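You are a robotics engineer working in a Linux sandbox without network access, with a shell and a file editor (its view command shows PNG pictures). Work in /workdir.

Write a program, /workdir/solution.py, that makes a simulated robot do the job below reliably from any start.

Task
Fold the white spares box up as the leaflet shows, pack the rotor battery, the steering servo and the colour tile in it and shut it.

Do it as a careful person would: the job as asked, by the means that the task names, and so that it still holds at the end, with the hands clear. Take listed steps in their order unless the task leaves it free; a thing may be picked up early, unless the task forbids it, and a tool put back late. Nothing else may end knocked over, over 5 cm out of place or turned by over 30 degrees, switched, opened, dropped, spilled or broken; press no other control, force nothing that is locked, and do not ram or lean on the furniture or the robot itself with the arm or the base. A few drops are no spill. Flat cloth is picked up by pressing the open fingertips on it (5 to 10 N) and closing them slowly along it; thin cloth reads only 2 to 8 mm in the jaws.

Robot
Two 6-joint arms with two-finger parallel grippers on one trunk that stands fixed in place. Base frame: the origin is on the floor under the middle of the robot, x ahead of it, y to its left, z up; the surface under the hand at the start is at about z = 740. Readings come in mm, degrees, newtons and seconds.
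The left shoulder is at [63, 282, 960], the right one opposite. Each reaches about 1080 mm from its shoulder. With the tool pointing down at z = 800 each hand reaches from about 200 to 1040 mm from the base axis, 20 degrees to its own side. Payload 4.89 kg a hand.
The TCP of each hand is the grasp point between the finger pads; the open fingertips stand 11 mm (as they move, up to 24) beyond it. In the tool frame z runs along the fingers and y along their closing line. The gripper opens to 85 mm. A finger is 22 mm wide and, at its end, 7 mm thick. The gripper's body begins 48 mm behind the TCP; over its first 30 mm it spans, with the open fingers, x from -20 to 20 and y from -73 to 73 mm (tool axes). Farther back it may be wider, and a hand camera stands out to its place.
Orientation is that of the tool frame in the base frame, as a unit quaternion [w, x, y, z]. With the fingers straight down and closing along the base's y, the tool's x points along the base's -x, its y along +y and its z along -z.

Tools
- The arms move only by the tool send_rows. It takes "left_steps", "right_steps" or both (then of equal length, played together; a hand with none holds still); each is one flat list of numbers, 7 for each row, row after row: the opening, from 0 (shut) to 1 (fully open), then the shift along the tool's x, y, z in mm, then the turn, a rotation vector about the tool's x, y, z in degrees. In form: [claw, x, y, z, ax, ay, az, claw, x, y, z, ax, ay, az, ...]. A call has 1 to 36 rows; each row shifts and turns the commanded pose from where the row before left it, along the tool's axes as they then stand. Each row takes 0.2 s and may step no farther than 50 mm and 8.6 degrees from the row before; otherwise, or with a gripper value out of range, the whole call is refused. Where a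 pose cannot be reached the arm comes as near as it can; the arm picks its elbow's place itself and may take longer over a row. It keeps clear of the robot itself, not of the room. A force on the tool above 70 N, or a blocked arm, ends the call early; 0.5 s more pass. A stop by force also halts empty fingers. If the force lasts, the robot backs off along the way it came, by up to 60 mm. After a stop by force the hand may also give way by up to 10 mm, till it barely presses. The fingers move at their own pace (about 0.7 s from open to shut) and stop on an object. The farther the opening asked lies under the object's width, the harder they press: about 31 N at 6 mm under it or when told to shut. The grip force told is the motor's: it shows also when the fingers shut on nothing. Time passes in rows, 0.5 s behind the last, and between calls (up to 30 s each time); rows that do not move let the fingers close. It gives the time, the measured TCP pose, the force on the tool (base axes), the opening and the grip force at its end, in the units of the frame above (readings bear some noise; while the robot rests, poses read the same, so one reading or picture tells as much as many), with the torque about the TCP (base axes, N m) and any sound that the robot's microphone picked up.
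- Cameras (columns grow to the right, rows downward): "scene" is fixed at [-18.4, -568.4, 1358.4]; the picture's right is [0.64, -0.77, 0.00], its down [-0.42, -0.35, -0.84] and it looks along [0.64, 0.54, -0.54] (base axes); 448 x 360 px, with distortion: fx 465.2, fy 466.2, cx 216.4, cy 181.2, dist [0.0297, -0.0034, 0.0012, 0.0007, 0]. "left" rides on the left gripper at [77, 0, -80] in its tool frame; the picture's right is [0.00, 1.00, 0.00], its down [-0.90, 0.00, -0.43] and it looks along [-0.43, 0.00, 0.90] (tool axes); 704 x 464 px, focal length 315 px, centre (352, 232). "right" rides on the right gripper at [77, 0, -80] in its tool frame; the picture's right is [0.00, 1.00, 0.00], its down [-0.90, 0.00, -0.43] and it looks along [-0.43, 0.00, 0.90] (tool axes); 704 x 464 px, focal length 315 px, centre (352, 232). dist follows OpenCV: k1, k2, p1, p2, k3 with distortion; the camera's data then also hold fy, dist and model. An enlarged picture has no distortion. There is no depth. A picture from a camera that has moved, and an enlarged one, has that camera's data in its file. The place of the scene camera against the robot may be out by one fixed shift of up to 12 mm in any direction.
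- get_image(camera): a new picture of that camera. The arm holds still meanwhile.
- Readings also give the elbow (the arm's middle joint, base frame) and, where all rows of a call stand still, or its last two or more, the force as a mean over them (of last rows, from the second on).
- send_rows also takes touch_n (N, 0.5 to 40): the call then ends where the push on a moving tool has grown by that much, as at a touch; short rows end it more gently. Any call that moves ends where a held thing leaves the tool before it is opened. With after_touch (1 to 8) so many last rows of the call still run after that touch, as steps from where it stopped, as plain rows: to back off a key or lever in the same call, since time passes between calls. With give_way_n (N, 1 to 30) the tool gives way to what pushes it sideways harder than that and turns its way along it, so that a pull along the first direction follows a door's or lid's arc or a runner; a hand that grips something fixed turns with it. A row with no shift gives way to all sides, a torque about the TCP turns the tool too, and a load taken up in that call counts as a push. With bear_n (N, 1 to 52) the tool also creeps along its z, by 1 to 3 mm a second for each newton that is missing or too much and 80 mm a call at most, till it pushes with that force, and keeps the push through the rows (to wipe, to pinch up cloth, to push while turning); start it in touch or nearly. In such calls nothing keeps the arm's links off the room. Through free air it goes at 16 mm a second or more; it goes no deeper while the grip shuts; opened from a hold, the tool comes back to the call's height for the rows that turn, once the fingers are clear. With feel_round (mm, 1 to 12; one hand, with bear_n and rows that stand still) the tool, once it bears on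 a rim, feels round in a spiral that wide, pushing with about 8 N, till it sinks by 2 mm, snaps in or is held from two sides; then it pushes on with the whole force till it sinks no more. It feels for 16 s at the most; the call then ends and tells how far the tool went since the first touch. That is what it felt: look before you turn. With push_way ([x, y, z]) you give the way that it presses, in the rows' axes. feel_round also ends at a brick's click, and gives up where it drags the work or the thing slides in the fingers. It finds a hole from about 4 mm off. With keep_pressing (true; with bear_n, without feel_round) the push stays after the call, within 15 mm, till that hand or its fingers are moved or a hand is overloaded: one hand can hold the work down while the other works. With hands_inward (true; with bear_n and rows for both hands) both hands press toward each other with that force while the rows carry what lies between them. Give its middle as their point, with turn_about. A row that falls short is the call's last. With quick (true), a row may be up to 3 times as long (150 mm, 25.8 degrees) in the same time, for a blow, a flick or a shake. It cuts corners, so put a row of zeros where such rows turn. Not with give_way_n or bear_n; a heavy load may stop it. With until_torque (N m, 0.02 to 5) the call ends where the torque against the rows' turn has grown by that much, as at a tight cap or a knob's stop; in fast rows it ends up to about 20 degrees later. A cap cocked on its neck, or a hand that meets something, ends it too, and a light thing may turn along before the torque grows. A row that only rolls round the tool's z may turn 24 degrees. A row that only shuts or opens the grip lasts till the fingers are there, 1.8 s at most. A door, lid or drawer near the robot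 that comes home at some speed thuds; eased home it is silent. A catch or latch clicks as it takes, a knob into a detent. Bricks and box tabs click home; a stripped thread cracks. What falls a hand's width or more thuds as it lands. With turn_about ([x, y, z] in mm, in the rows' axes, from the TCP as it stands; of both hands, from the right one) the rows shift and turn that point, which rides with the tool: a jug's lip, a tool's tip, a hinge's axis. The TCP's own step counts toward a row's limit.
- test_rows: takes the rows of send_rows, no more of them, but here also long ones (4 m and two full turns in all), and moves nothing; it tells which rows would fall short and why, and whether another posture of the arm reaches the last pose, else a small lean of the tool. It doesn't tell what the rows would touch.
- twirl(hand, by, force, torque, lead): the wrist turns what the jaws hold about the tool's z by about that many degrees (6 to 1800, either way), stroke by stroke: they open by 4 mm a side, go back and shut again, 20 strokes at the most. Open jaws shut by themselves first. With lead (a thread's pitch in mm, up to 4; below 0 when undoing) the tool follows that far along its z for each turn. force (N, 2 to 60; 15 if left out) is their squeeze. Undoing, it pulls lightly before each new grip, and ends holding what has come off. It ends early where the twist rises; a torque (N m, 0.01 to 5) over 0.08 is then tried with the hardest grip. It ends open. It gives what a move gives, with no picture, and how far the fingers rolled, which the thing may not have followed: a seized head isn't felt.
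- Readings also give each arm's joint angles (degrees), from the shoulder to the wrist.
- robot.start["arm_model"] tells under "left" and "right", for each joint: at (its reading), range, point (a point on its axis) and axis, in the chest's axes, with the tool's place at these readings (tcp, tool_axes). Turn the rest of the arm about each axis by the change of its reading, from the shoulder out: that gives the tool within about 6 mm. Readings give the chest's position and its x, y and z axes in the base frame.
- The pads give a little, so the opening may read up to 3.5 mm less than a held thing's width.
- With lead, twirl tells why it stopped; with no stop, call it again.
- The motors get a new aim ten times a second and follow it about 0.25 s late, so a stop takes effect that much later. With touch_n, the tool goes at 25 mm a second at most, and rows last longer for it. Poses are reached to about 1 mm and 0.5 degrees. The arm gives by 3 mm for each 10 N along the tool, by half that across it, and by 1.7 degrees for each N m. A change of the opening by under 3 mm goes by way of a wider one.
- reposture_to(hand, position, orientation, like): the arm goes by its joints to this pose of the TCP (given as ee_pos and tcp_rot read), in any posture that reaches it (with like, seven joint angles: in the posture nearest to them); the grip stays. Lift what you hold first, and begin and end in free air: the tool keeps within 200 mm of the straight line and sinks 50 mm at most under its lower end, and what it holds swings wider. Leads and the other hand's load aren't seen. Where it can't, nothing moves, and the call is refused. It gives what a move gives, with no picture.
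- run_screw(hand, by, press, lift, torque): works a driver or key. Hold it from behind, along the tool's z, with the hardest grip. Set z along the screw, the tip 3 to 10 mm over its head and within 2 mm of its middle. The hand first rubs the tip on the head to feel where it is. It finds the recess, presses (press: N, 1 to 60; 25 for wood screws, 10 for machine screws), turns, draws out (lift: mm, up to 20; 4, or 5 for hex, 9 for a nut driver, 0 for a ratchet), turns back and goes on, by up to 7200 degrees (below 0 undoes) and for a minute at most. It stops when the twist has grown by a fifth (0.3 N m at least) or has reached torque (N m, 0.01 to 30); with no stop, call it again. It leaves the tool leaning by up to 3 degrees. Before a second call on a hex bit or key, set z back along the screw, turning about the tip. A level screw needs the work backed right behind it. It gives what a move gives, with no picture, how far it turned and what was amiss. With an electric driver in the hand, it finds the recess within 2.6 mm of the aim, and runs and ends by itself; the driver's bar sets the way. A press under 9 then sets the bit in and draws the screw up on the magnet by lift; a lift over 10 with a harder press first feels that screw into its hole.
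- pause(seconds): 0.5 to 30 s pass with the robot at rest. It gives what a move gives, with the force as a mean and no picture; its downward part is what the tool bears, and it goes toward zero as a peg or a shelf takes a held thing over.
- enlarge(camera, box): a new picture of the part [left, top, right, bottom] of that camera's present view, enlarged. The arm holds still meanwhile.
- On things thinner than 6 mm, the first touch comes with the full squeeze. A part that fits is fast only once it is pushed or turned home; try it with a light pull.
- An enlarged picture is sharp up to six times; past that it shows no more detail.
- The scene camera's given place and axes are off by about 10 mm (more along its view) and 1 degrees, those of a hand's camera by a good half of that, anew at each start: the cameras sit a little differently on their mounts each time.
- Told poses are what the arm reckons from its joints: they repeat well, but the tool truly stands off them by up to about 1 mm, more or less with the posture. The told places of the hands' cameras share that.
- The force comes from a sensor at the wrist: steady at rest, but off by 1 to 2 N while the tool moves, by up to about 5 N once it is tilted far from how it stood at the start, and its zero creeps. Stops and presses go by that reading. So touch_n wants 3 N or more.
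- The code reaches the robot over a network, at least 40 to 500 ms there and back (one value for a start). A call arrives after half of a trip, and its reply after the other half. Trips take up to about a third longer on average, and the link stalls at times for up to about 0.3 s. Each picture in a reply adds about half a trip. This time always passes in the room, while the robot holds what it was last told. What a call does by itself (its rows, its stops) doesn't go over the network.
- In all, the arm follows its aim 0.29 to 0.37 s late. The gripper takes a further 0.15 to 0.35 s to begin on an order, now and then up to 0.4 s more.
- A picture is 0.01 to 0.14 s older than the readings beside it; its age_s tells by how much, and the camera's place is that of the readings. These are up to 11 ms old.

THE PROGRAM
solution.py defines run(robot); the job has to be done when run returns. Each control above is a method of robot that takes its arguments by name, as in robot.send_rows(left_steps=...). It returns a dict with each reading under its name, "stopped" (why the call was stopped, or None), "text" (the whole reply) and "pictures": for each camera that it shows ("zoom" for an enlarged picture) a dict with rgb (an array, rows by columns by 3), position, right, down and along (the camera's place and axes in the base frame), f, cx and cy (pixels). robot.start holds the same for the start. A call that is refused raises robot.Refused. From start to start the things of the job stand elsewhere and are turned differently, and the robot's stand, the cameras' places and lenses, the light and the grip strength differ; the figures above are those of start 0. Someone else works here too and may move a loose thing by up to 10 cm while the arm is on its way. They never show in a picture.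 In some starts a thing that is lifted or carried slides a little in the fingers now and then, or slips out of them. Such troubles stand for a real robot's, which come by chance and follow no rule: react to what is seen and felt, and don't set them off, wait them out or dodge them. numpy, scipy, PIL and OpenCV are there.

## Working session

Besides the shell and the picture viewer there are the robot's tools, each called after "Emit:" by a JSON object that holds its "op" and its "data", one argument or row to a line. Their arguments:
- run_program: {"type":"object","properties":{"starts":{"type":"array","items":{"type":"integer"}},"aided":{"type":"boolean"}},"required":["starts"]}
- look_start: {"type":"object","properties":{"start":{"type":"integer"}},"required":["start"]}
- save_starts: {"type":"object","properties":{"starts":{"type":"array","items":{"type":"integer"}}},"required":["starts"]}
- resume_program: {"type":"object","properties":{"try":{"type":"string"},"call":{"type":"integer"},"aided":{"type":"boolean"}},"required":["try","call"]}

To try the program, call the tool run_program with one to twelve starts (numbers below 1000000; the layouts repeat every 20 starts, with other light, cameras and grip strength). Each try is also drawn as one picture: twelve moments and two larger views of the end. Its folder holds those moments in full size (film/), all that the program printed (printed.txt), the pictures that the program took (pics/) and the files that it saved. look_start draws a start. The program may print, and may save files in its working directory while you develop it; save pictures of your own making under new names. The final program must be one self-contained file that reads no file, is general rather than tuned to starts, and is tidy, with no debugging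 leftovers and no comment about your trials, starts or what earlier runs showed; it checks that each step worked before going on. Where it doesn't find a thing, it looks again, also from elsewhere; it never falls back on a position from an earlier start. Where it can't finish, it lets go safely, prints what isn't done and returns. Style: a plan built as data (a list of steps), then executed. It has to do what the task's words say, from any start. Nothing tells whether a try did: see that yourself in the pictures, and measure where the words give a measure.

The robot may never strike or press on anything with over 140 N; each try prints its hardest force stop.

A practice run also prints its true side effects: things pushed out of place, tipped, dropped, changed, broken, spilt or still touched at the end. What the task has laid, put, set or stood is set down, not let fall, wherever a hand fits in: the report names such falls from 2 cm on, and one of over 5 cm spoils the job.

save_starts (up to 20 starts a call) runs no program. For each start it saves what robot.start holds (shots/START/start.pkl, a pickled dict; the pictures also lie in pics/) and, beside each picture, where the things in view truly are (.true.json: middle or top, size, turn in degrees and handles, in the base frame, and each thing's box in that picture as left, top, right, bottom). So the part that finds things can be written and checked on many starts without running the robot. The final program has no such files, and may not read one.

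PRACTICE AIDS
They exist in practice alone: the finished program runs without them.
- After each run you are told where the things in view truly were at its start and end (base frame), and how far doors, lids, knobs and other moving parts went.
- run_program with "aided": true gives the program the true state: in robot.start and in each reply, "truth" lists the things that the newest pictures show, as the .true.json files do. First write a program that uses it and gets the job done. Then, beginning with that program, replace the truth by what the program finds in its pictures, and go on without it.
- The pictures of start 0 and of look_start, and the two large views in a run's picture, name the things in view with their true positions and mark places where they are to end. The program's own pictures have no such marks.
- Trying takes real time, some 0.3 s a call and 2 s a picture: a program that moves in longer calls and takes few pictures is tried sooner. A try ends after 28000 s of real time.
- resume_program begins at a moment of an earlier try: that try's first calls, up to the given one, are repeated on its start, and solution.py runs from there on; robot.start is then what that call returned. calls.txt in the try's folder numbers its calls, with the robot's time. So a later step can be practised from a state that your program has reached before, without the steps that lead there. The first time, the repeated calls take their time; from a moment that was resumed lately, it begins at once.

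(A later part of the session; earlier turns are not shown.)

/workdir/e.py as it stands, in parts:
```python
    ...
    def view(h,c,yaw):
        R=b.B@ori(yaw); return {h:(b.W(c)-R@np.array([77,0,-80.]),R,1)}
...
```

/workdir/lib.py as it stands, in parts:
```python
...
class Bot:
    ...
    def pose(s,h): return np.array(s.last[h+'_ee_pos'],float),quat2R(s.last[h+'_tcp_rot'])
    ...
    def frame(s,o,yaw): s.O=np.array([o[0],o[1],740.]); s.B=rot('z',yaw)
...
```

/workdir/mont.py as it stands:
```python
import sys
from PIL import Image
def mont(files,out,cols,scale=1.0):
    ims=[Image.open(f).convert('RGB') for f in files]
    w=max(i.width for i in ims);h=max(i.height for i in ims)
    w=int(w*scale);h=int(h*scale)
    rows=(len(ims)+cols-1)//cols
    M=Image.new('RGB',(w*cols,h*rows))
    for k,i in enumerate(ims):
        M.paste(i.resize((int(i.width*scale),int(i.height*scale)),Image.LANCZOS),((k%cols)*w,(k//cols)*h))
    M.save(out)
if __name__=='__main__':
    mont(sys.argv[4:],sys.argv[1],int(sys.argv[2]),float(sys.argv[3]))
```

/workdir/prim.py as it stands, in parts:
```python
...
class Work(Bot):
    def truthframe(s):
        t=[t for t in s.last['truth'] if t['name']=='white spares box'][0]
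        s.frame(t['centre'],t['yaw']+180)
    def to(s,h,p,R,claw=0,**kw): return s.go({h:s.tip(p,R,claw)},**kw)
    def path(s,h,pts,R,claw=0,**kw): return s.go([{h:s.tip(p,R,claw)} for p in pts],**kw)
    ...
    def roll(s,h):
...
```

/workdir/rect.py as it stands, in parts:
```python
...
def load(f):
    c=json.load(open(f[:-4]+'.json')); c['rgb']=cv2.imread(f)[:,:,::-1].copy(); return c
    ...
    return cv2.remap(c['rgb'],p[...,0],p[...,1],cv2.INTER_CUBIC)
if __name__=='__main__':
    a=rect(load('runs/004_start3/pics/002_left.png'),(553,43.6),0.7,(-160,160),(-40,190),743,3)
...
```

View /workdir/v/a.png

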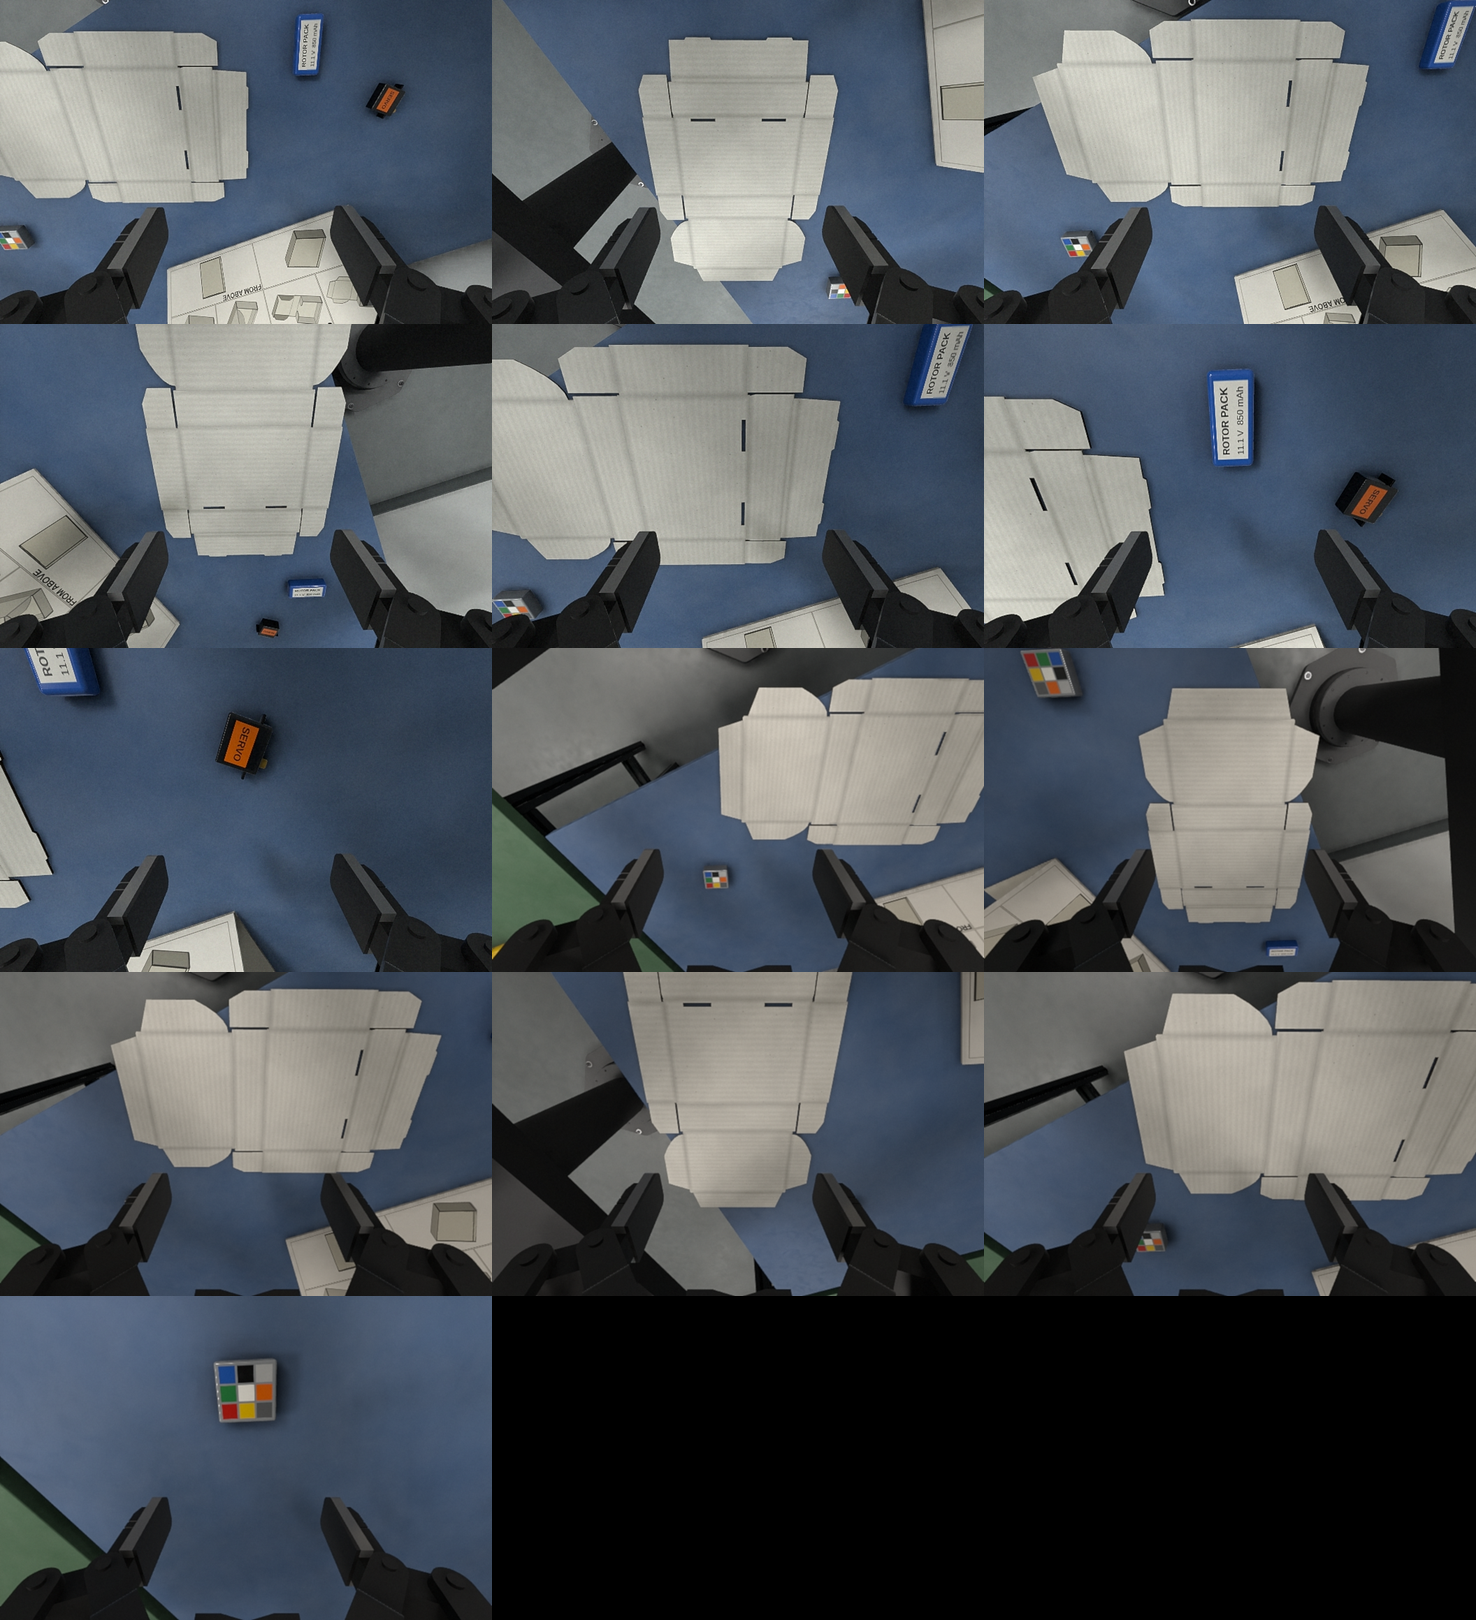

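```bash
cd /workdir && mkdir -p src && cat > src/a_base.py <<'EOF'
"""Fold a mailer box from its flat blank, pack three spares in it and shut it.

Box frame: the origin lies on the table under the middle of the box's floor,
v points to the front wall, u along the front wall away from the robot, z up.
Lengths are in mm, angles in degrees and forces in newtons.
"""
import math
from collections import namedtuple

import cv2
import numpy as np
from scipy.optimize import least_squares
from scipy.spatial.transform import Rotation

HANDS = ('left', 'right')
U, V, Z = np.eye(3)
TABLE_Z = 740.0
CARD = 3.0


class Trouble(Exception):
    """A step did not come out as it should."""


def sind(a):
    return np.sin(np.radians(a))


def cosd(a):
    return np.cos(np.radians(a))


def turn(axis, degrees):
    return Rotation.from_rotvec(np.asarray(axis, float) * np.radians(degrees)).as_matrix()


def wrap(angle, period=360):
    return (angle + period / 2) % period - period / 2


class Frame:
    """A place and a heading on the table."""

    def __init__(self, x, y, yaw):
        self.x, self.y, self.yaw = float(x), float(y), float(yaw)
        self.origin = np.array([x, y, TABLE_Z], float)
        self.axes = turn(Z, yaw)

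    def world(self, points):
        return self.origin + np.asarray(points, float) @ self.axes.T

    def local(self, points):
        return (np.asarray(points, float) - self.origin) @ self.axes

    def moved(self, du, dv, dyaw=0.0):
        x, y, _ = self.world((du, dv, 0))
        return Frame(x, y, self.yaw + dyaw)

    def __repr__(self):
        return f'({self.x:.1f}, {self.y:.1f}, {self.yaw:.2f})'


BASE = Frame(0, 0, 0)
EOF
cat > src/b_vision.py <<'EOF'


# ---------------------------------------------------------------- seeing

class View:
    """A picture with its camera; mount holds the correction to the told camera pose."""

    def __init__(self, picture, mount=None):
        self.picture = picture
        self.rgb = np.asarray(picture['rgb'], np.float32)
        self.mount = np.zeros(6) if mount is None else mount

    def camera(self):
        told = np.array([self.picture[k] for k in ('right', 'down', 'along')], float).T
        axes = told @ Rotation.from_rotvec(np.radians(self.mount[3:])).as_matrix()
        return np.array(self.picture['position'], float) + told @ self.mount[:3], axes

    def project(self, points):
        place, axes = self.camera()
        q = (points - place) @ axes
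        depth = np.maximum(q[..., 2], 1e-3)
        x, y = q[..., 0] / depth, q[..., 1] / depth
        pic = self.picture
        if pic.get('dist') is not None:
            k1, k2, p1, p2, k3 = pic['dist']
            r2 = np.minimum(x * x + y * y, 2.0)
            k = 1 + r2 * (k1 + r2 * (k2 + r2 * k3))
            x, y = (x * k + 2 * p1 * x * y + p2 * (r2 + 2 * x * x),
                    y * k + 2 * p2 * x * y + p1 * (r2 + 2 * y * y))
        return np.stack([pic['cx'] + pic['f'] * x - 0.5,
                         pic['cy'] + (pic.get('fy') or pic['f']) * y - 0.5], -1)

    def colours(self, points):
        """The colours at a grid of world points; NaN outside the picture."""
        px = np.clip(self.project(points), -9, 9999).astype(np.float32)
        return cv2.remap(self.rgb, px[..., 0], px[..., 1], cv2.INTER_LINEAR,
                         borderMode=cv2.BORDER_CONSTANT, borderValue=(math.nan,) * 3)


def blueness(rgb):
    return (rgb[..., 2] - rgb[..., 0]) / (rgb[..., 2] + rgb[..., 0] + 10)


# Outer edges of the blank's half with u > 0, from front to back, by the panel they belong to.
FLAT_EDGES = {
    'front': [((0, 168.5), (32, 168.5)), ((38, 172), (67, 172)), ((73, 168.5), (88, 168.5)),
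              ((90.2, 166), (92.5, 130))],
    'sides': [((101, 126), (129, 126)), ((131.5, 124), (139.3, 108)), ((140.3, 103), (140.3, 72)),
              ((142, 65), (142, -65)), ((142, -72), (142, -101)), ((141, -105.5), (133, -122)), ((130, -124), (114, -124))],
    'wings': [((131, -172), (131, -229)), ((129, -231.8), (96, -244.5))],
    'flap': [((85.5, -255), (75.6, -289)), ((73, -291), (0, -291))],
}
# The whole outline of that half.
OUTLINE = [(0, 170), (90, 170), (95, 126), (130.5, 126), (141, 106), (142, -103.5), (132, -124), (95, -124),
           (118, -143), (131, -168.5), (131, -231), (92, -246), (86.5, -251.7), (75, -291), (0, -291)]
OUTLINE = np.array(OUTLINE + [(-u, v) for u, v in OUTLINE[-2:0:-1]], float)


def edge_points(edges, z=CARD, spacing=5.0):
    """Points along the edges of both halves, with their outward normals."""
    points, normals = [], []
    for a, b in edges:
        a, b = np.array([*a, z]), np.array([*b, z])
        length = np.linalg.norm(b - a)
        count = max(2, round(length / spacing))
        for mirror in ((1, 1, 1), (-1, 1, 1)):
            points += [(a + (b - a) * (k + 0.5) / count) * mirror for k in range(count)]
            normals += [np.cross(Z, b - a) / length * mirror] * count
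    return np.array(points), np.array(normals)


def find_edges(view, frame, points, normals, reach):
    """Seeks the step from card to table near each point; gives the pixels and where it was found."""
    step, half = 0.25, 10
    along = np.arange(-reach - 2 * half * step, reach + 2 * half * step + 1e-6, step)
    rgb = view.colours(frame.world(points[:, None] + along[None, :, None] * normals[:, None]))
    seen = np.isfinite(rgb).all((1, 2))
    rgb = np.nan_to_num(rgb)
    red = cv2.GaussianBlur(rgb[..., 0], (0, 0), sigmaX=3, sigmaY=1e-3)
    fall = -np.gradient(red, axis=1)
    smooth = cv2.blur(rgb, (half + 1, 1))
    inner, outer = np.roll(smooth, half + 3, 1), np.roll(smooth, -half - 3, 1)
    fits = (blueness(outer) - blueness(inner) > 0.12) & (inner[..., 0] > 1.3 * outer[..., 0] + 5)
    score = (fall * fits)[:, 2 * half:-2 * half]
    best = score.argmax(1) + 2 * half
    rows = np.arange(len(points))
    a, b, c = fall[rows, best - 1], fall[rows, best], fall[rows, best + 1]
    found = seen & (score.max(1) > 0) & (b >= a) & (b >= c)
    shift = along[best] + step * (a - c) / (2 * np.minimum(a - 2 * b + c, -1e-6))
    return view.project(frame.world(points + shift[:, None] * normals))[found], found


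def edge_errors(view, frame, points, normals, pixels):
    """How far the found edges lie outside the modelled ones."""
    place, axes = view.camera()
    pic = view.picture
    rays = np.c_[(pixels + 0.5 - (pic['cx'], pic['cy'])) / pic['f'], np.ones(len(pixels))] @ axes.T
    hits = place + rays * ((TABLE_Z + points[:, 2] - place[2]) / rays[:, 2])[:, None]
    return ((frame.local(hits) - points) * normals).sum(1)
EOF
cat > v/cal.py <<'EOF'
import sys,glob,json; sys.path.insert(0,'.')
exec(open('src/a_base.py').read()+open('src/b_vision.py').read())
from rect import load
np.set_printoptions(precision=2,suppress=True,linewidth=170)
def truth(s):
    for t in json.load(open(f'shots/{s}/pics/000_scene.true.json'))['things']:
        if t['name']=='white spares box': return Frame(*t['centre'][:2],wrap(t['yaw']+180))
ALL=sum(FLAT_EDGES.values(),[])
P,N=edge_points(ALL)
def calib(views,f0,log=False):
    x=np.r_[f0.x,f0.y,f0.yaw,np.zeros(6)]
    def put(x):
        for v in views: v.mount=x[3:]
        return Frame(*x[:3])
    for reach in(14,7,3,2):
        f=put(x); E=[find_edges(v,f,P,N,reach) for v in views]
        def res(x):
            f=put(x)
            return np.concatenate([edge_errors(v,f,P[k],N[k],px) for v,(px,k) in zip(views,E)]+[x[3:6]/10,x[6:]])
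        x=least_squares(res,x,loss='soft_l1' if reach>5 else 'cauchy',f_scale=reach/5).x
    f=put(x)
    R=[]
    for v,(px,k) in zip(views,E):
        r=np.full(len(P),np.nan); r[k]=edge_errors(v,f,P[k],N[k],px); R.append(r)
    return f,x[3:],np.array(R)
if __name__=='__main__':
  RR=[]
  for s in(5,7,10,11,15,8):
    for h in HANDS:
        fs=[f for f in sorted(glob.glob(f'runs/028_start{s}/pics/*_{h}.png'))][1:6]
        V_=[View(load(f)) for f in fs]
        f,m,R=calib(V_,truth(s)); RR.append(R)
        print(s,h,truth(s),f,m,np.isfinite(R).sum(1),np.nanmedian(np.abs(R),1))
        f,m,R=calib([V_[i] for i in(1,2,3)],truth(s)); print('                        3v',f,m)
  RR=np.vstack(RR); i=0
  for e in ALL:
    p,n=edge_points([e]); k=len(p)//2
    a=np.nanmedian(RR[:,i:i+k],0); b=np.nanmedian(RR[:,i+k:i+2*k],0); i+=2*k
    print(e,a[[0,k//2,-1]],b[[0,k//2,-1]])
EOF
time python3 v/cal.py
```

```text
5 left (575.0, -45.0, 30.00) (576.3, -43.3, 29.82) [ 1.57 -7.12 -3.05  0.24  0.02  0.36] [145 199 199 130 137] [0.45 0.39 0.31 0.35 0.47]
                        3v (576.4, -43.3, 29.64) [ 2.2  -7.28 -3.14  0.23 -0.07  0.49]
5 right (575.0, -45.0, 30.00) (576.3, -43.9, 29.84) [ 1.89 -0.34 -7.   -0.17 -0.3  -0.02] [180 182 194 155 161] [0.52 0.34 0.33 0.49 0.32]
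                        3v (576.6, -43.4, 29.60) [ 1.27 -0.7  -6.63 -0.22 -0.27  0.26]
7 left (409.0, 69.0, -5.00) (408.8, 70.7, -5.15) [ 0.51 -3.85  4.95 -0.37 -0.29  0.64] [176 234 234 162 169] [0.5  0.48 0.48 0.53 0.45]
                        3v (408.9, 70.5, -5.19) [ 2.06 -4.28  4.69 -0.42 -0.47  0.65]
7 right (409.0, 69.0, -5.00) (408.1, 70.7, -5.17) [-3.59 -3.55 -2.8  -0.05  0.08  0.24] [183 218 234 170 167] [0.74 0.59 0.47 0.29 0.26]
                        3v (408.5, 70.7, -5.48) [-4.27 -3.81 -2.67 -0.09  0.11  0.59]
10 left (551.0, 3.0, -26.00) (551.2, 4.3, -26.06) [-1.84  0.46  3.9   0.29  0.42  0.26] [165 190 192 149 153] [0.57 0.5  0.4  0.48 0.27]
                        3v (550.9, 3.9, -26.74) [-0.09 -1.22  4.28  0.09  0.14  0.86]
10 right (551.0, 3.0, -26.00) (550.0, 5.8, -26.01) [ 0.42 -1.6  -5.39 -1.06  0.16 -0.29] [153 178 192 124 105] [0.44 0.25 0.4  0.36 0.69]
                        3v (549.7, 6.1, -25.79) [-1.32 -3.04 -4.52 -1.25  0.37 -0.51]
11 left (495.0, -23.0, -2.00) (494.4, -22.1, -1.56) [ 2.31 -6.84  3.63  0.61  0.65  0.46] [163 227 223 157 154] [0.44 0.45 0.42 0.43 0.37]
                        3v (494.4, -22.2, -1.60) [ 3.22 -7.37  3.61  0.55  0.52  0.46]
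11 right (495.0, -23.0, -2.00) (495.3, -21.7, -1.40) [ 2.79 -4.4  -4.35 -0.04  0.33 -0.43] [184 217 224 166 162] [0.39 0.62 0.34 0.33 0.3 ]
                        3v (495.4, -21.8, -1.56) [ 1.79 -4.92 -4.37 -0.11  0.41 -0.23]
15 left (415.0, 31.0, -6.00) (416.3, 33.2, -6.00) [ 4.96  4.36 -4.86 -0.06 -0.09 -0.28] [126 163 164 110 119] [0.92 0.33 0.26 0.31 0.24]
                        3v (416.3, 33.2, -6.06) [ 4.8   4.07 -4.92 -0.09 -0.08 -0.2 ]
15 right (415.0, 31.0, -6.00) (416.0, 32.7, -5.96) [-3.12  3.29  6.36 -0.24 -0.09 -0.63] [130 172 169 107 110] [0.34 0.44 0.38 0.41 0.27]
                        3v (416.7, 32.7, -6.23) [-4.34  2.73  6.49 -0.3  -0.   -0.37]
8 left (461.0, 31.0, -2.00) (461.9, 33.3, -1.90) [ 7.46 -1.26  0.98 -0.13  0.32 -0.16] [127 168 174 111 118] [0.61 0.28 0.38 0.44 0.36]
                        3v (462.0, 33.2, -1.79) [ 7.   -1.54  0.98 -0.16  0.4  -0.22]
8 right (461.0, 31.0, -2.00) (462.2, 32.3, -1.96) [-0.7   1.89 -3.9   0.17 -0.61  0.61] [134 159 169 112 115] [0.41 0.32 0.32 0.36 0.28]
                        3v (462.9, 32.5, -2.36) [-0.56  1.76 -3.74  0.16 -0.7   0.99]
((0, 168.5), (32, 168.5)) [-0.13 -0.1  -0.19] [-0.13 -0.13 -0.15]
((38, 172), (67, 172)) [-0.64 -0.59 -0.58] [-0.76 -0.72 -0.8 ]
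((73, 168.5), (88, 168.5)) [-0.2  -0.2  -0.22] [-0.28 -0.3  -0.3 ]
((90.2, 166), (92.5, 130)) [-0.03  0.09 -0.01] [0.23 0.39 0.34]
((101, 126), (129, 126)) [0.25 0.31 0.37] [0.22 0.12 0.2 ]
((131.5, 124), (139.3, 108)) [0.18 0.22 0.28] [0.24 0.22 0.24]
((140.3, 103), (140.3, 72)) [0.19 0.2  0.14] [0.1  0.11 0.08]
((142, 65), (142, -65)) [0.4  0.68 0.74] [0.24 0.39 0.51]
((142, -72), (142, -101)) [-1.2  -0.99 -1.02] [-1.42 -1.24 -1.25]
((141, -105.5), (133, -122)) [-0.7  -0.85 -0.99] [-1.   -1.08 -1.11]
((130, -124), (114, -124)) [-0.21 -0.22 -0.22] [-0.13 -0.03 -0.03]
((131, -172), (131, -229)) [-0.45 -0.32 -0.26] [-0.53 -0.27 -0.41]
((129, -231.8), (96, -244.5)) [-0.62 -0.33 -0.28] [-0.53 -0.2  -0.  ]
((85.5, -255), (75.6, -289)) [0.77 0.61 0.51] [0.6  0.47 0.17]
((73, -291), (0, -291)) [ 0.   -0.03 -0.01] [ 0.14 -0.02 -0.01]
real	0m3.559s
user	0m3.407s
sys	0m0.185s
```

```bash
cd /workdir && python3 - <<'EOF'
import re
s=open('src/b_vision.py').read()
a=s.index('FLAT_EDGES = {'); b=s.index('OUTLINE = np.array')
s=s[:a]+'''FLAT_EDGES = {
    'front': [((0, 169.9), (32, 169.9)), ((38, 172.8), (67, 172.8)), ((73, 169.8), (88, 169.8)),
              ((90.3, 167.5), (92.7, 131.5))],
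    'sides': [((101, 127.7), (129, 127.7)), ((131.7, 125.6), (139.5, 109.6)), ((140.5, 104), (140.5, 73)),
              ((142.5, 65), (142.5, -65)), ((140.7, -72), (140.7, -100)), ((140.1, -103.6), (132.1, -120.1)),
              ((130, -122.4), (114, -122.4))],
    'wings': [((130.6, -171), (130.6, -227)), ((128.9, -230), (95.9, -242.7))],
    'flap': [((86.1, -253.7), (76, -287.6)), ((73, -289.5), (0, -289.5))],
}
# The whole outline of that half.
OUTLINE = [(0, 172), (90, 172), (95, 128), (131, 128), (141, 107), (142, -102), (131, -122), (95, -123),
           (118, -142), (131, -167), (131, -229), (92, -245), (86, -251), (75, -290), (0, -290)]
'''+s[b:]
open('src/b_vision.py','w').write(s)
EOF
python3 v/cal.py | grep -v 3v | head -12
cat > v/it.py <<'EOF'
import sys,glob,json; sys.path.insert(0,'.')
exec(open('src/a_base.py').read()+open('src/b_vision.py').read())
from rect import load
rows=[]
for s in(5,7,10,11,15,8):
    T={}
    for c in('scene','left','right'):
        for t in json.load(open(f'shots/{s}/pics/000_{c}.true.json'))['things']: T[t['name']]=t
    L=sorted(glob.glob(f'runs/028_start{s}/pics/*_left.png')); R=sorted(glob.glob(f'runs/028_start{s}/pics/*_right.png'))
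    r=[];r2=[]
    for n,f in(('rotor battery',L[6]),('steering servo',L[7]),('colour tile',R[6])):
        v=View(load(f)); t=T[n]; F=Frame(*t['centre'][:2],t['yaw'])
        g=np.arange(-60,60,.5); P=np.stack(np.meshgrid(g,g,[20.]),-1)[:,:,0]
        c=np.nan_to_num(v.colours(F.world(P))); r.append(c)
        b=blueness(c); r2.append(cv2.applyColorMap(np.clip((b+.2)*255,0,255).astype(np.uint8),cv2.COLORMAP_TURBO)[:,:,::-1])
        print(s,n,c[5,5].round(),b[5,5].round(2),np.percentile(b,[50,90,97,99]).round(2))
    rows.append(np.hstack(r+r2))
cv2.imwrite('v/a.png',np.vstack(rows)[:,:,::-1])
EOF
python3 v/it.py
```

```text
5 left (575.0, -45.0, 30.00) (576.5, -44.7, 29.86) [ 1.41 -7.18 -2.47  0.24  0.03  0.37] [145 199 199 130 136] [0.37 0.22 0.25 0.19 0.27]
5 right (575.0, -45.0, 30.00) (576.7, -45.3, 29.89) [ 1.66 -0.63 -6.46 -0.21 -0.29  0.  ] [180 183 195 155 161] [0.56 0.23 0.21 0.31 0.16]
7 left (409.0, 69.0, -5.00) (408.5, 69.3, -5.20) [-0.05 -3.43  4.39 -0.28 -0.21  0.7 ] [176 234 234 162 169] [0.5  0.17 0.26 0.3  0.2 ]
7 right (409.0, 69.0, -5.00) (408.6, 69.1, -5.35) [-4.34 -4.01 -2.46 -0.1   0.14  0.4 ] [189 219 234 170 170] [0.45 0.24 0.25 0.22 0.16]
10 left (551.0, 3.0, -26.00) (550.6, 3.1, -26.14) [-2.1   1.17  3.39  0.4   0.45  0.39] [165 190 192 148 153] [0.5  0.25 0.14 0.21 0.14]
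10 right (551.0, 3.0, -26.00) (549.7, 4.2, -25.95) [-1.26 -0.84 -5.05 -0.98  0.4  -0.32] [155 179 191 124 103] [0.38 0.37 0.21 0.32 0.36]
11 left (495.0, -23.0, -2.00) (494.9, -23.6, -1.57) [ 2.64 -6.86  3.98  0.61  0.61  0.45] [164 227 224 157 155] [0.32 0.22 0.25 0.26 0.12]
11 right (495.0, -23.0, -2.00) (495.6, -23.4, -1.45) [ 2.53 -4.59 -4.23 -0.06  0.33 -0.42] [184 217 224 165 162] [0.28 0.3  0.21 0.35 0.12]
15 left (415.0, 31.0, -6.00) (415.7, 31.9, -6.02) [ 5.51  4.2  -4.61 -0.07 -0.17 -0.27] [126 163 164 110 119] [0.75 0.19 0.17 0.14 0.16]
15 right (415.0, 31.0, -6.00) (416.1, 31.1, -6.00) [-3.21  3.25  6.37 -0.24 -0.12 -0.55] [130 172 170 107 110] [0.24 0.24 0.16 0.25 0.24]
8 left (461.0, 31.0, -2.00) (461.6, 31.8, -1.76) [ 7.48 -1.37  1.08 -0.14  0.33 -0.23] [127 168 174 111 118] [0.41 0.13 0.16 0.2  0.19]
8 right (461.0, 31.0, -2.00) (461.8, 30.8, -1.82) [-0.93  1.81 -3.93  0.17 -0.58  0.55] [134 159 169 112 115] [0.26 0.17 0.16 0.21 0.18]
5 rotor battery [ 65.  83. 108.] 0.24 [0.25 0.27 0.57 0.62]
5 steering servo [28. 40. 55.] 0.29 [0.25 0.26 0.27 0.27]
5 colour tile [ 75.  93. 118.] 0.21 [0.22 0.24 0.25 0.29]
7 rotor battery [0. 0. 0.] 0.0 [0.25 0.28 0.58 0.63]
7 steering servo [52. 67. 90.] 0.25 [0.24 0.26 0.27 0.27]
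7 colour tile [ 68.  89. 118.] 0.25 [0.27 0.28 0.28 0.43]
10 rotor battery [ 66.  84. 112.] 0.24 [0.24 0.27 0.54 0.6 ]
10 steering servo [0. 0. 0.] 0.0 [0.22 0.24 0.25 0.26]
10 colour tile [60. 73. 92.] 0.2 [0.19 0.2  0.21 0.35]
11 rotor battery [106. 126. 158.] 0.19 [0.2  0.24 0.54 0.57]
11 steering servo [ 87. 107. 139.] 0.22 [0.21 0.22 0.23 0.23]
11 colour tile [ 90. 110. 138.] 0.2 [0.19 0.21 0.22 0.44]
15 rotor battery [38. 47. 58.] 0.2 [0.19 0.22 0.48 0.54]
15 steering servo [0. 0. 0.] 0.0 [0.18 0.2  0.21 0.21]
15 colour tile [ 65.  83. 103.] 0.22 [0.2  0.22 0.23 0.56]
8 rotor battery [60. 77. 95.] 0.21 [0.18 0.21 0.52 0.58]
8 steering servo [0. 0. 0.] 0.0 [0.17 0.19 0.19 0.2 ]
8 colour tile [0. 0. 0.] 0.0 [0.2  0.22 0.22 0.4 ][ WARN:0@0.556] global loadsave.cpp:1063 imwrite_ Unsupported depth image for selected encoder is fallbacked to CV_8U.
```

View /workdir/v/a.png

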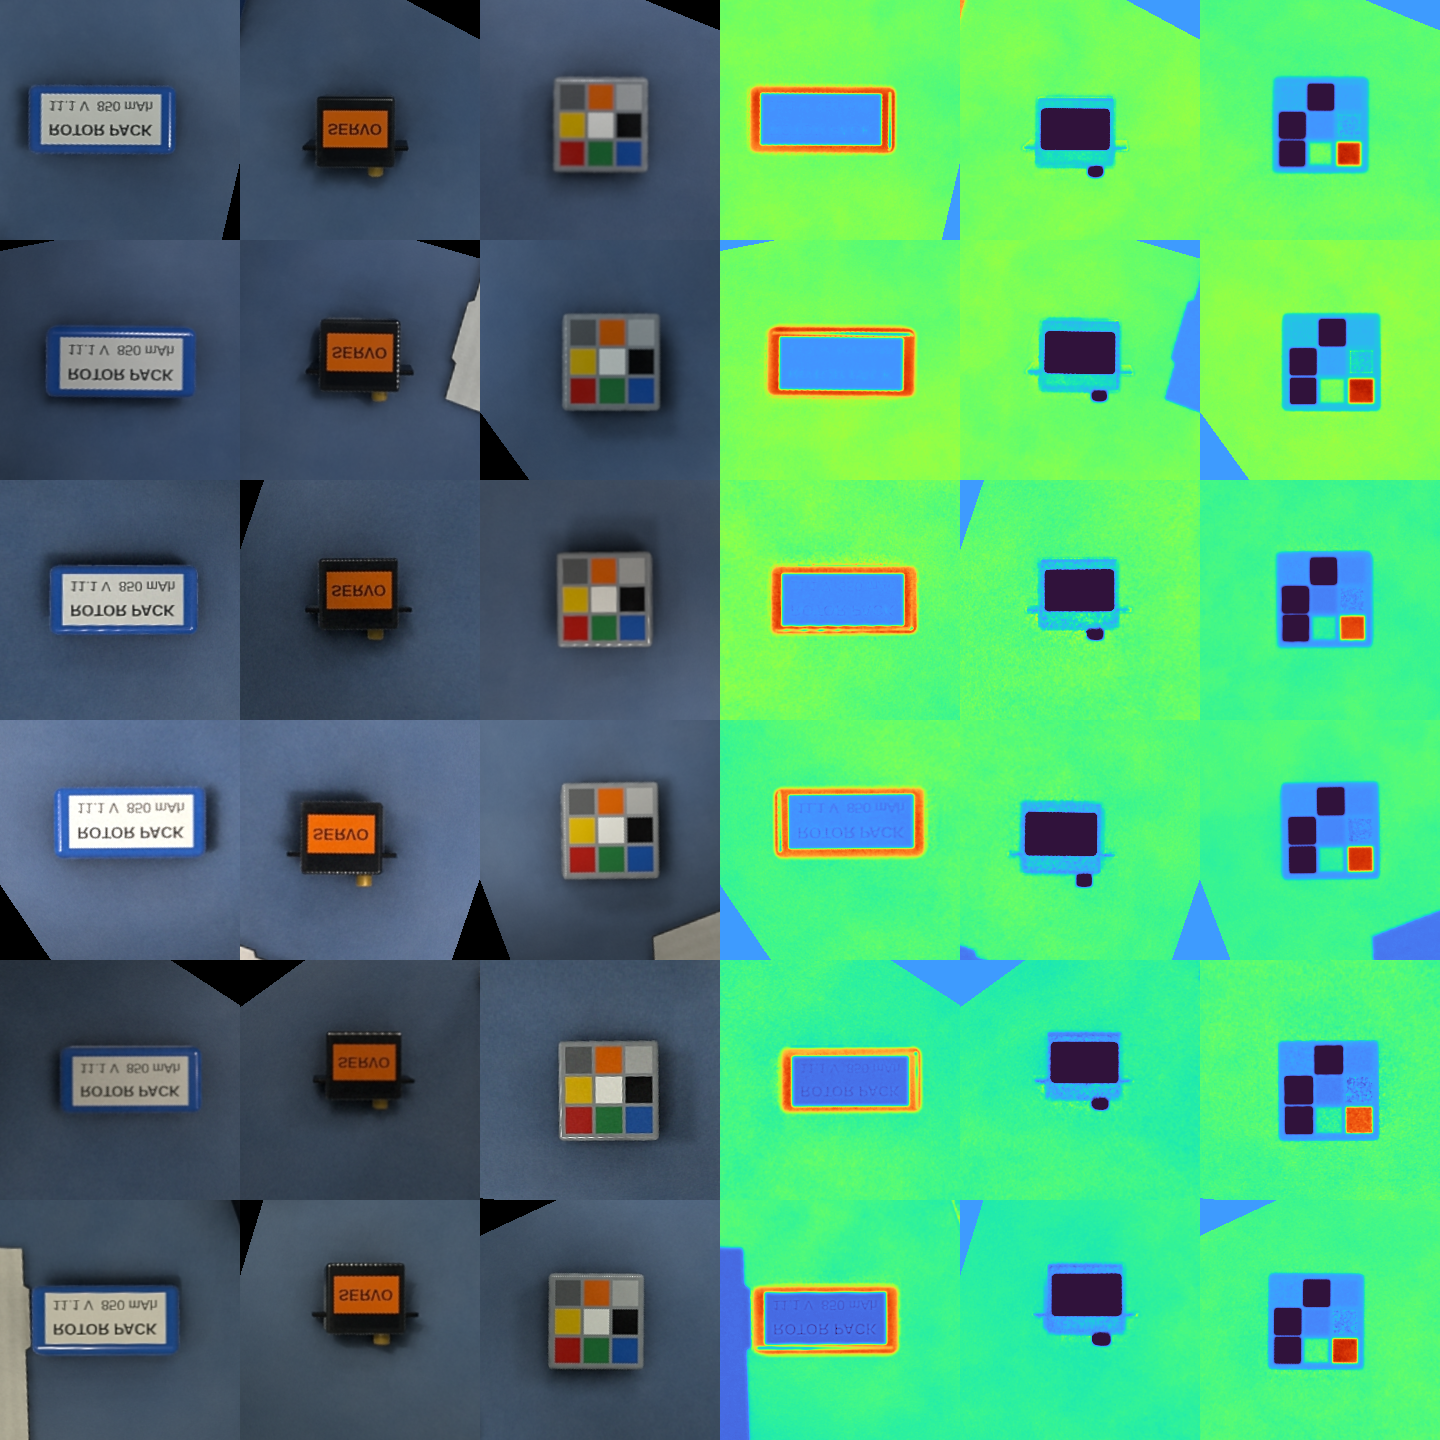

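```bash
cd /workdir; for r in 016 017 020 021; do echo "== $r"; sed -n '/^def run/,$p' runs/${r}_start3/solution.py; done; head -40 runs/016_start3/printed.txt; echo; cat runs/017_start3/printed.txt | head -24; echo; cat runs/020_start3/printed.txt
```

```text
== 016
def run(robot):
    b=Work(robot); b.frame((553,43.6),0.7); b.show=['right']
    Rh=ori(-90,22,90); Rf=ori(0)
    b.go({'right':b.tip((-160,-25,120),Rf),'left':b.tip((0,30,120),Rh,.6)})
    b.pic('scene')
    b.hold('left',(0,30),Rh)
    b.fold('right',(-96.5,-25,0),-U,45.5,Rf,172,first=34)
    if b.truth['right side']['now']<60: return
    b.path('right',[(-130,-130,120),(160,-130,120)],Rf)
    b.fold('right',(96.5,-25,0),U,45.5,Rf,172,first=34)
    if b.truth['left side']['now']<60: return
    b.frame((554.5,43.6),0.8)
    Re=ori(0,12,-90)
    b.ear('right',1,-1,Re,146,wait=3)
    b.ear('right',-1,-1,Re,146,wait=3)
    b.lift('left'); b.show=['left']
    Rh=ori(90,22,-90); Re=ori(0,12,90)
    b.go({'left':b.tip((130,130,120),Re),'right':b.tip((0,-25,120),Rh,.6)})
    b.hold('right',(0,-25),Rh)
    b.ear('left',1,1,Re,146,wait=3)
    b.ear('left',-1,1,Re,146,wait=3)
    b.go({'left':b.tip((0,185,120),ori(-90))}); b.pic('left')
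    b.raise_front('left')
    if b.truth['front wall']['now']<30: return
    b.roll3('left')
    b.pic('left')
== 017
def run(robot):
    b=Work(robot); b.frame((555,43.6),0.8); b.claw={'left':0,'right':.6}; b.show=['left']
    Re=ori(0,12,90); b.pic('scene')
    b.ear('left',1,1,Re,144,wait=3)
    b.ear('left',-1,1,Re,144,wait=3)
    b.go({'left':b.tip((0,185,120),ori(-90))}); b.pic('left')
    b.raise_front('left')
    if b.truth['front wall']['now']<30: return
    b.roll3('left')
    b.pic('left')
== 020
def run(robot):
    b=Work(robot); b.frame((555,43.6),0.8); b.claw={'left':0,'right':.6}; b.show=['left']
    b.pic('left')
    b.roll4('left',land=69,r=31)
    b.pic('left')
== 021
def run(robot):
    b=Work(robot); b.frame((555.5,44),0.9); b.claw={'left':.6,'right':.6}; b.show=['left']
    b.pic('left'); h='left'; R=ori(0)
    b.to(h,(0,68,70),R); b.to(h,(0,68,54),R); b.to(h,(0,68,44),R,mm=2,touch_n=4); b.ang('touch')
    b.take(robot.send_rows(left_steps=[0]*7*6,bear_n=30)); b.sync(h); b.ang('press')
    b.lift('left',130); b.ang('up')
    b.lift('right',130)
    Rh=ori(-90,22,90); Rf=ori(0); b.show=['right']
    b.go({'right':b.tip((-160,-220,130),Rf)})
    b.go({'left':b.tip((0,-148,130),Rh,.6)})
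    b.pic('scene'); b.pic('right')
    b.hold('left',(0,-148),Rh)
    b.fold('right',(-92,-203,0),-U,39,Rf,152,first=38)
    b.path('right',[(-130,-300,120),(150,-300,120)],Rf)
    b.fold('right',(92,-203,0),U,39,Rf,152,first=38)
    b.path('right',[(100,-310,120)],Rf)
    b.fold('right',(0,-251.7,0),-V,39.3,ori(90),174,first=38)
    b.pic('right'); b.ang('end')
hold t=9  box[   0.     0.4    1.  -179.     0. ] |r [-160.4  -25.   119.5] F[ 0.1  0.5 -0.3] 
  edge 1 -3.8 15.3 [-154.3  -24.8   -0.2] -0.0
first t=18 RS=26  |r [-148.2  -26.    20.8] F[-13.7   0.1   1.4] 
second t=20 RS=7  |r [-160.6  -25.4   -0. ] F[-0.2  0.1 -0.2] 
over t=26 RS=151 RF=-38 RB=-38 box[   2.     0.4    1.  -179.     0. ] |r [-75.5 -24.7  19.1] F[-10.7  -4.2  27. ] 
held t=31 RS=160 RF=-75 RB=-75  |r [-72.9 -24.6  14.1] F[-2.2 -1.2 14.6] 
rest t=36 RS=93 RF=-41 RB=-41  |r [-127.8  -25.4  104.6] F[-0.5  0.4  0.1] 
  edge 1 -3.3 14.2 [155.8 -26.1   0.7] -0.4
first t=49 LS=29  |r [150.  -26.3  22.3] F[12.1 -0.1  1.3] 
second t=51 LS=9  |r [162.3 -25.3  -0.1] F[-0.4  0.2  0.5] 
over t=57 LS=147 LF=-26 LB=-26  |r [ 79.9 -25.2  20.9] F[ 3.4 -2.4 24.8] 
held t=62 LS=159 LF=-73 LB=-73  |r [ 76.4 -25.1  14.4] F[-1.8 -1.5 13.6] 
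rest t=67 LS=92 LF=-39 LB=-39  |r [131.1 -25.2 104.7] F[-0.1  0.4 -0.2] 
ear over t=72 LS=88 LB=145 box[  -0.5    0.4    1.  -179.     0. ] |r [ 61.8 -41.6  24. ] F[-0.4 -0.3 -0.1] 
held t=75   |r [ 61.8 -41.6  24.2] F[-0.6  0.4 -0.1] 
ear rest t=78 LS=85 LB=83  |r [ 60.9 -92.6 104.4] F[ 0.   0.5 -0.7] 
ear over t=84 RS=90 RB=143  |r [-60.2 -42.2  25. ] F[ 0.2 -0.4  0.2] 
held t=88   |r [-60.2 -42.1  25. ] F[ 0.3 -0.4  0.1] 
ear rest t=91 RS=86 RB=82  |r [-59.8 -92.7 104.6] F[ 0.   0.2 -0.2] 
hold t=102   |l [127.3 130.3 118.7] F[-0.3 -0.5 -0.4] 
ear over t=107 LS=75 LF=-17  |l [60.3 42.5 24.2] F[-0.6 -0.4 -0.2] 
held t=111   |l [60.2 42.6 24.1] F[-1.  -0.6 -0.6] 
ear rest t=115   |l [ 60.2  92.4 104.1] F[-0.6 -0.1 -0.5] 
ear over t=121 RS=73 RF=-15  |l [-60.7  41.7  24.4] F[-0.5 -0.5  0. ] 
held t=124   |l [-60.8  41.8  24.4] F[-0.4 -0.2 -0.1] 
ear rest t=128  box[   1.5    0.4    1.  -179.     0. ] |l [-60.8  92.4 104.4] F[-0.5 -0.5 -0.5] 
  edge 2 -3.5 14.9 [  0.6 180.9   0.3] 0.3
   f t=141 WT=46 IW=15  |l [  0.2 157.   43.9] F[0.4 6.3 3.1] 
second t=143 WT=19 IW=0  |l [  0.4 187.3   1.2] F[-0.1 -0.3  0.4] 
   s t=146 FW=40 WT=42 IW=10  |l [ -0.  119.6  76.3] F[ 0.5  2.9 -0.1] 
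   t t=147 FW=64 WT=63 IW=11  |l [-0.5 71.6 74.8] F[-1.3  3.2  1.5] 
rest t=152 FW=33 WT=33 IW=1  |l [  0.4 175.1  90.4] F[-0.5 -0.5 -0.3] 
at t=157 FW=39  |l [ -0.2 155.3  53.5] F[-0.6 -0.2 -1.7] 
r(88, 42) o48.7 g0.1 t=161 FW=64 WT=60 IW=8  |l [ 0.2 81.9 79. ] F[-1.1  2.2  0.6] 
r(90, 68) o49.9 g0.1 t=162 FW=67 WT=71  |l [-0.3 65.7 67.6] F[0.7 1.9 1.6] 
r(90, 92) o49.7 g0.1 t=164 WT=95  |l [-0.2 61.7 51.5] F[-1.2  0.4  2.2] 
r(90, 105) o49.9 g1.6 t=165 FW=62 WT=106  |l [ 0.  63.3 45.7] F[-0.1  2.5  8.1] 
r(90, 120) o48.0 g9.0 t=167 FW=55 WT=117 IW=1  |l [ 0.1 67.1 41.4] F[-2.6 11.4 16.3] 
r(90, 135) o36.7 g0.9 t=169 FW=37 WT=140 IW=6  |l [-0.3 63.6 30.5] F[0.8 2.2 4.6] 
r(90, 150) o25.9 g1.1 t=170 FW=34 WT=148  |l [-0.2 63.6 25.8] F[-0.7  1.2  4. ] 

ear over t=108 RS=86 LS=89 RF=-41 LF=141 RB=82 LB=83 box[   0.     0.4    1.  -179.     0. ] |l [59.2 43.2 24.2] F[-1.5  0.2 -0.1] 
held t=111   |l [59.1 43.2 24.2] F[-1.1  0.  -0.1] 
ear rest t=116 LS=86 LF=80  |l [ 60.3  92.7 103.8] F[-0.3 -0.5 -0.4] 
ear over t=122 RS=90 RF=141  |l [-59.2  43.8  24.1] F[-0.1  0.3  0.4] 
held t=125   |l [-59.3  43.4  23.6] F[ 0.2  0.1 -0.1] 
ear rest t=128 RS=87 RF=80  |l [-60.2  92.9 104.2] F[-0.4 -0.8 -0.8] 
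  edge 1 -3.0 12.2 [  0.3 181.2   0.4] 0.3
   f t=141 WT=45 IW=15  |l [  0.2 157.2  44.6] F[0.5 6.4 3.7] 
second t=143 WT=18 IW=-1  |l [ -0.6 187.1   0.9] F[-0.2 -0.4  0.3] 
   s t=146 FW=40 WT=43 IW=10  |l [ -0.8 119.3  76.4] F[-1.6  2.7  0.3] 
   t t=147 RS=84 LS=84 RF=86 LF=85 FW=65 WT=61  |l [-0.7 71.4 76.1] F[0.5 1.9 2.7] 
rest t=152 RF=80 LF=80 FW=33 WT=32 IW=1  |l [ -0.7 174.7  90.2] F[-0.4 -0.4 -0.4] 
at t=156 FW=39  |l [ -1.  155.3  53. ] F[-0.9  0.  -1.1] 
r(88, 42) o47.5 g0.2 t=161 RF=88 LF=88 FW=82 WT=46 IW=5  |l [-0.3 81.9 78.9] F[-0.9  1.6  0.2] 
r(90, 68) o47.5 g0.4 t=162 RF=96 LF=96 FW=91 WT=56 IW=8  |l [-0.3 65.5 68. ] F[0.3 0.7 3.1] 
r(90, 92) o48.5 g0.4 t=164 RS=87 LS=87 RF=98 WT=78 IW=10  |l [-0.3 61.1 51.9] F[ 0.9 -1.3  4.1] 
r(90, 105) o48.0 g0.6 t=165 RS=89 LS=89 RF=94 LF=94 WT=90  |l [-0.1 61.4 44.2] F[ 0.4 -0.8  3.7] 
r(90, 120) o44.9 g1.2 t=167 RF=91 LF=91 FW=88 WT=98 IW=17  |l [-0.  61.9 37.3] F[ 0.9 -0.8  6.9] 
r(90, 135) o36.5 g1.3 t=168 IW=31  |l [-0.  62.  31.2] F[ 0.7 -1.7  6.5] 
r(90, 150) o27.6 g3.1 t=170 IW=44  |l [-0.3 61.6 26.1] F[ 0.9 -4.9  3.8] 
r(90, 165) o18.7 g4.7 t=172 IW=61  |l [-0.2 64.2 23.7] F[ 0.1 -2.9  6.5] 
r(90, 180) o18.5 g21.3 t=173 IW=63  |l [-0.2 64.3 23.6] F[ 1.1 -9.3  6.9] 
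squeeze t=174 WT=96  |l [-0.2 64.4 23.6] F[  1.1 -10.6   2.6] 
       18.5 20.7

at t=157 RS=84 LS=84 RF=80 LF=80 RB=81 LB=83 FW=40 WT=32 box[   1.     0.4    1.  -179.     0. ] |l [ -0.7 158.8  59.8] F[-0.8  0.1 -0.5] 
r o51.6 g0.0 t=160 RF=86 LF=86 FW=70 WT=53 IW=7  |l [ 0.5 96.3 78.6] F[0.8 1.6 0.7] 
r o52.1 g0.4 t=162 FW=72 WT=77 IW=9  |l [ 0.  79.7 62.7] F[-1.   0.9  3.6] 
r o53.3 g2.4 t=164 RS=90 LS=90 RF=89 LF=89 WT=95 IW=12  |l [ 0.2 74.9 48.9] F[-1.9 -1.3  7.9] 
r o48.5 g4.1 t=165 IW=14  |l [-0.  71.3 47.8] F[-0.8 -3.5 13.4] 
r o43.7 g6.6 t=167 WT=91 IW=18  |l [ 0.3 67.9 46.7] F[-1.8 -6.6 20.1] 
r o33.6 g9.7 t=168 FW=75 WT=69 IW=50  |l [ 0.4 68.1 44.5] F[-2.9  0.7 24.8] 
r o27.1 g17.2 t=170 FW=82 WT=34 IW=98  |l [ 0.7 66.2 39.2] F[-1.4 -2.5 19.2] 
r o20.9 g1.4 t=172 FW=87 WT=66 IW=86  |l [-0.4 64.9 30.2] F[ 2.  -2.5  2.1] stopped in row 1 (left hand): the held thing left 
r o11.5 g9.9 t=174 FW=89 WT=71 IW=102  |l [-0.5 67.6 28.5] F[ 0.  -6.6  1.8] 
squeeze o10.3 t=175 IW=108  |l [-0.5 68.2 28.5] F[-0.3 -5.7  1.1] 
down o9.1 t=176 IW=110  |l [-0.5 68.5 28.2] F[-3.5 -2.  12.7] 
down o9.6 t=178 WT=75 IW=106  |l [-0.5 68.5 27.7] F[-5.4 -0.9 20.1] 
down o9.6 t=179 WT=80 IW=100  |l [-0.2 68.5 26.6] F[-7.2 -0.3 27. ]  heard: click, click
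opened t=181   |l [ 0.4 69.8 22.6] F[ 0.1 -0.4  0. ] 
up t=183   |l [  0.3  68.7 119.2] F[ 0.1 -0.5 -0.7] 
```

```bash
cd /workdir && ls runs/017_start3/pics runs/020_start3/pics runs/021_start3/pics | grep png | tr '\n' ' '; python3 mont.py v/a.png 2 1 $(ls runs/017_start3/pics/*left.png | tail -2 | head -1) $(ls runs/021_start3/pics/*right.png | tail -2) runs/026_start3/pics/217_right.png
```

```text
053_scene.png 065_left.png 097_left.png 080_left.png 099_right.png 102_left.png 103_left.png 104_left.png 114_scene.png 115_right.png 158_right.png 
```

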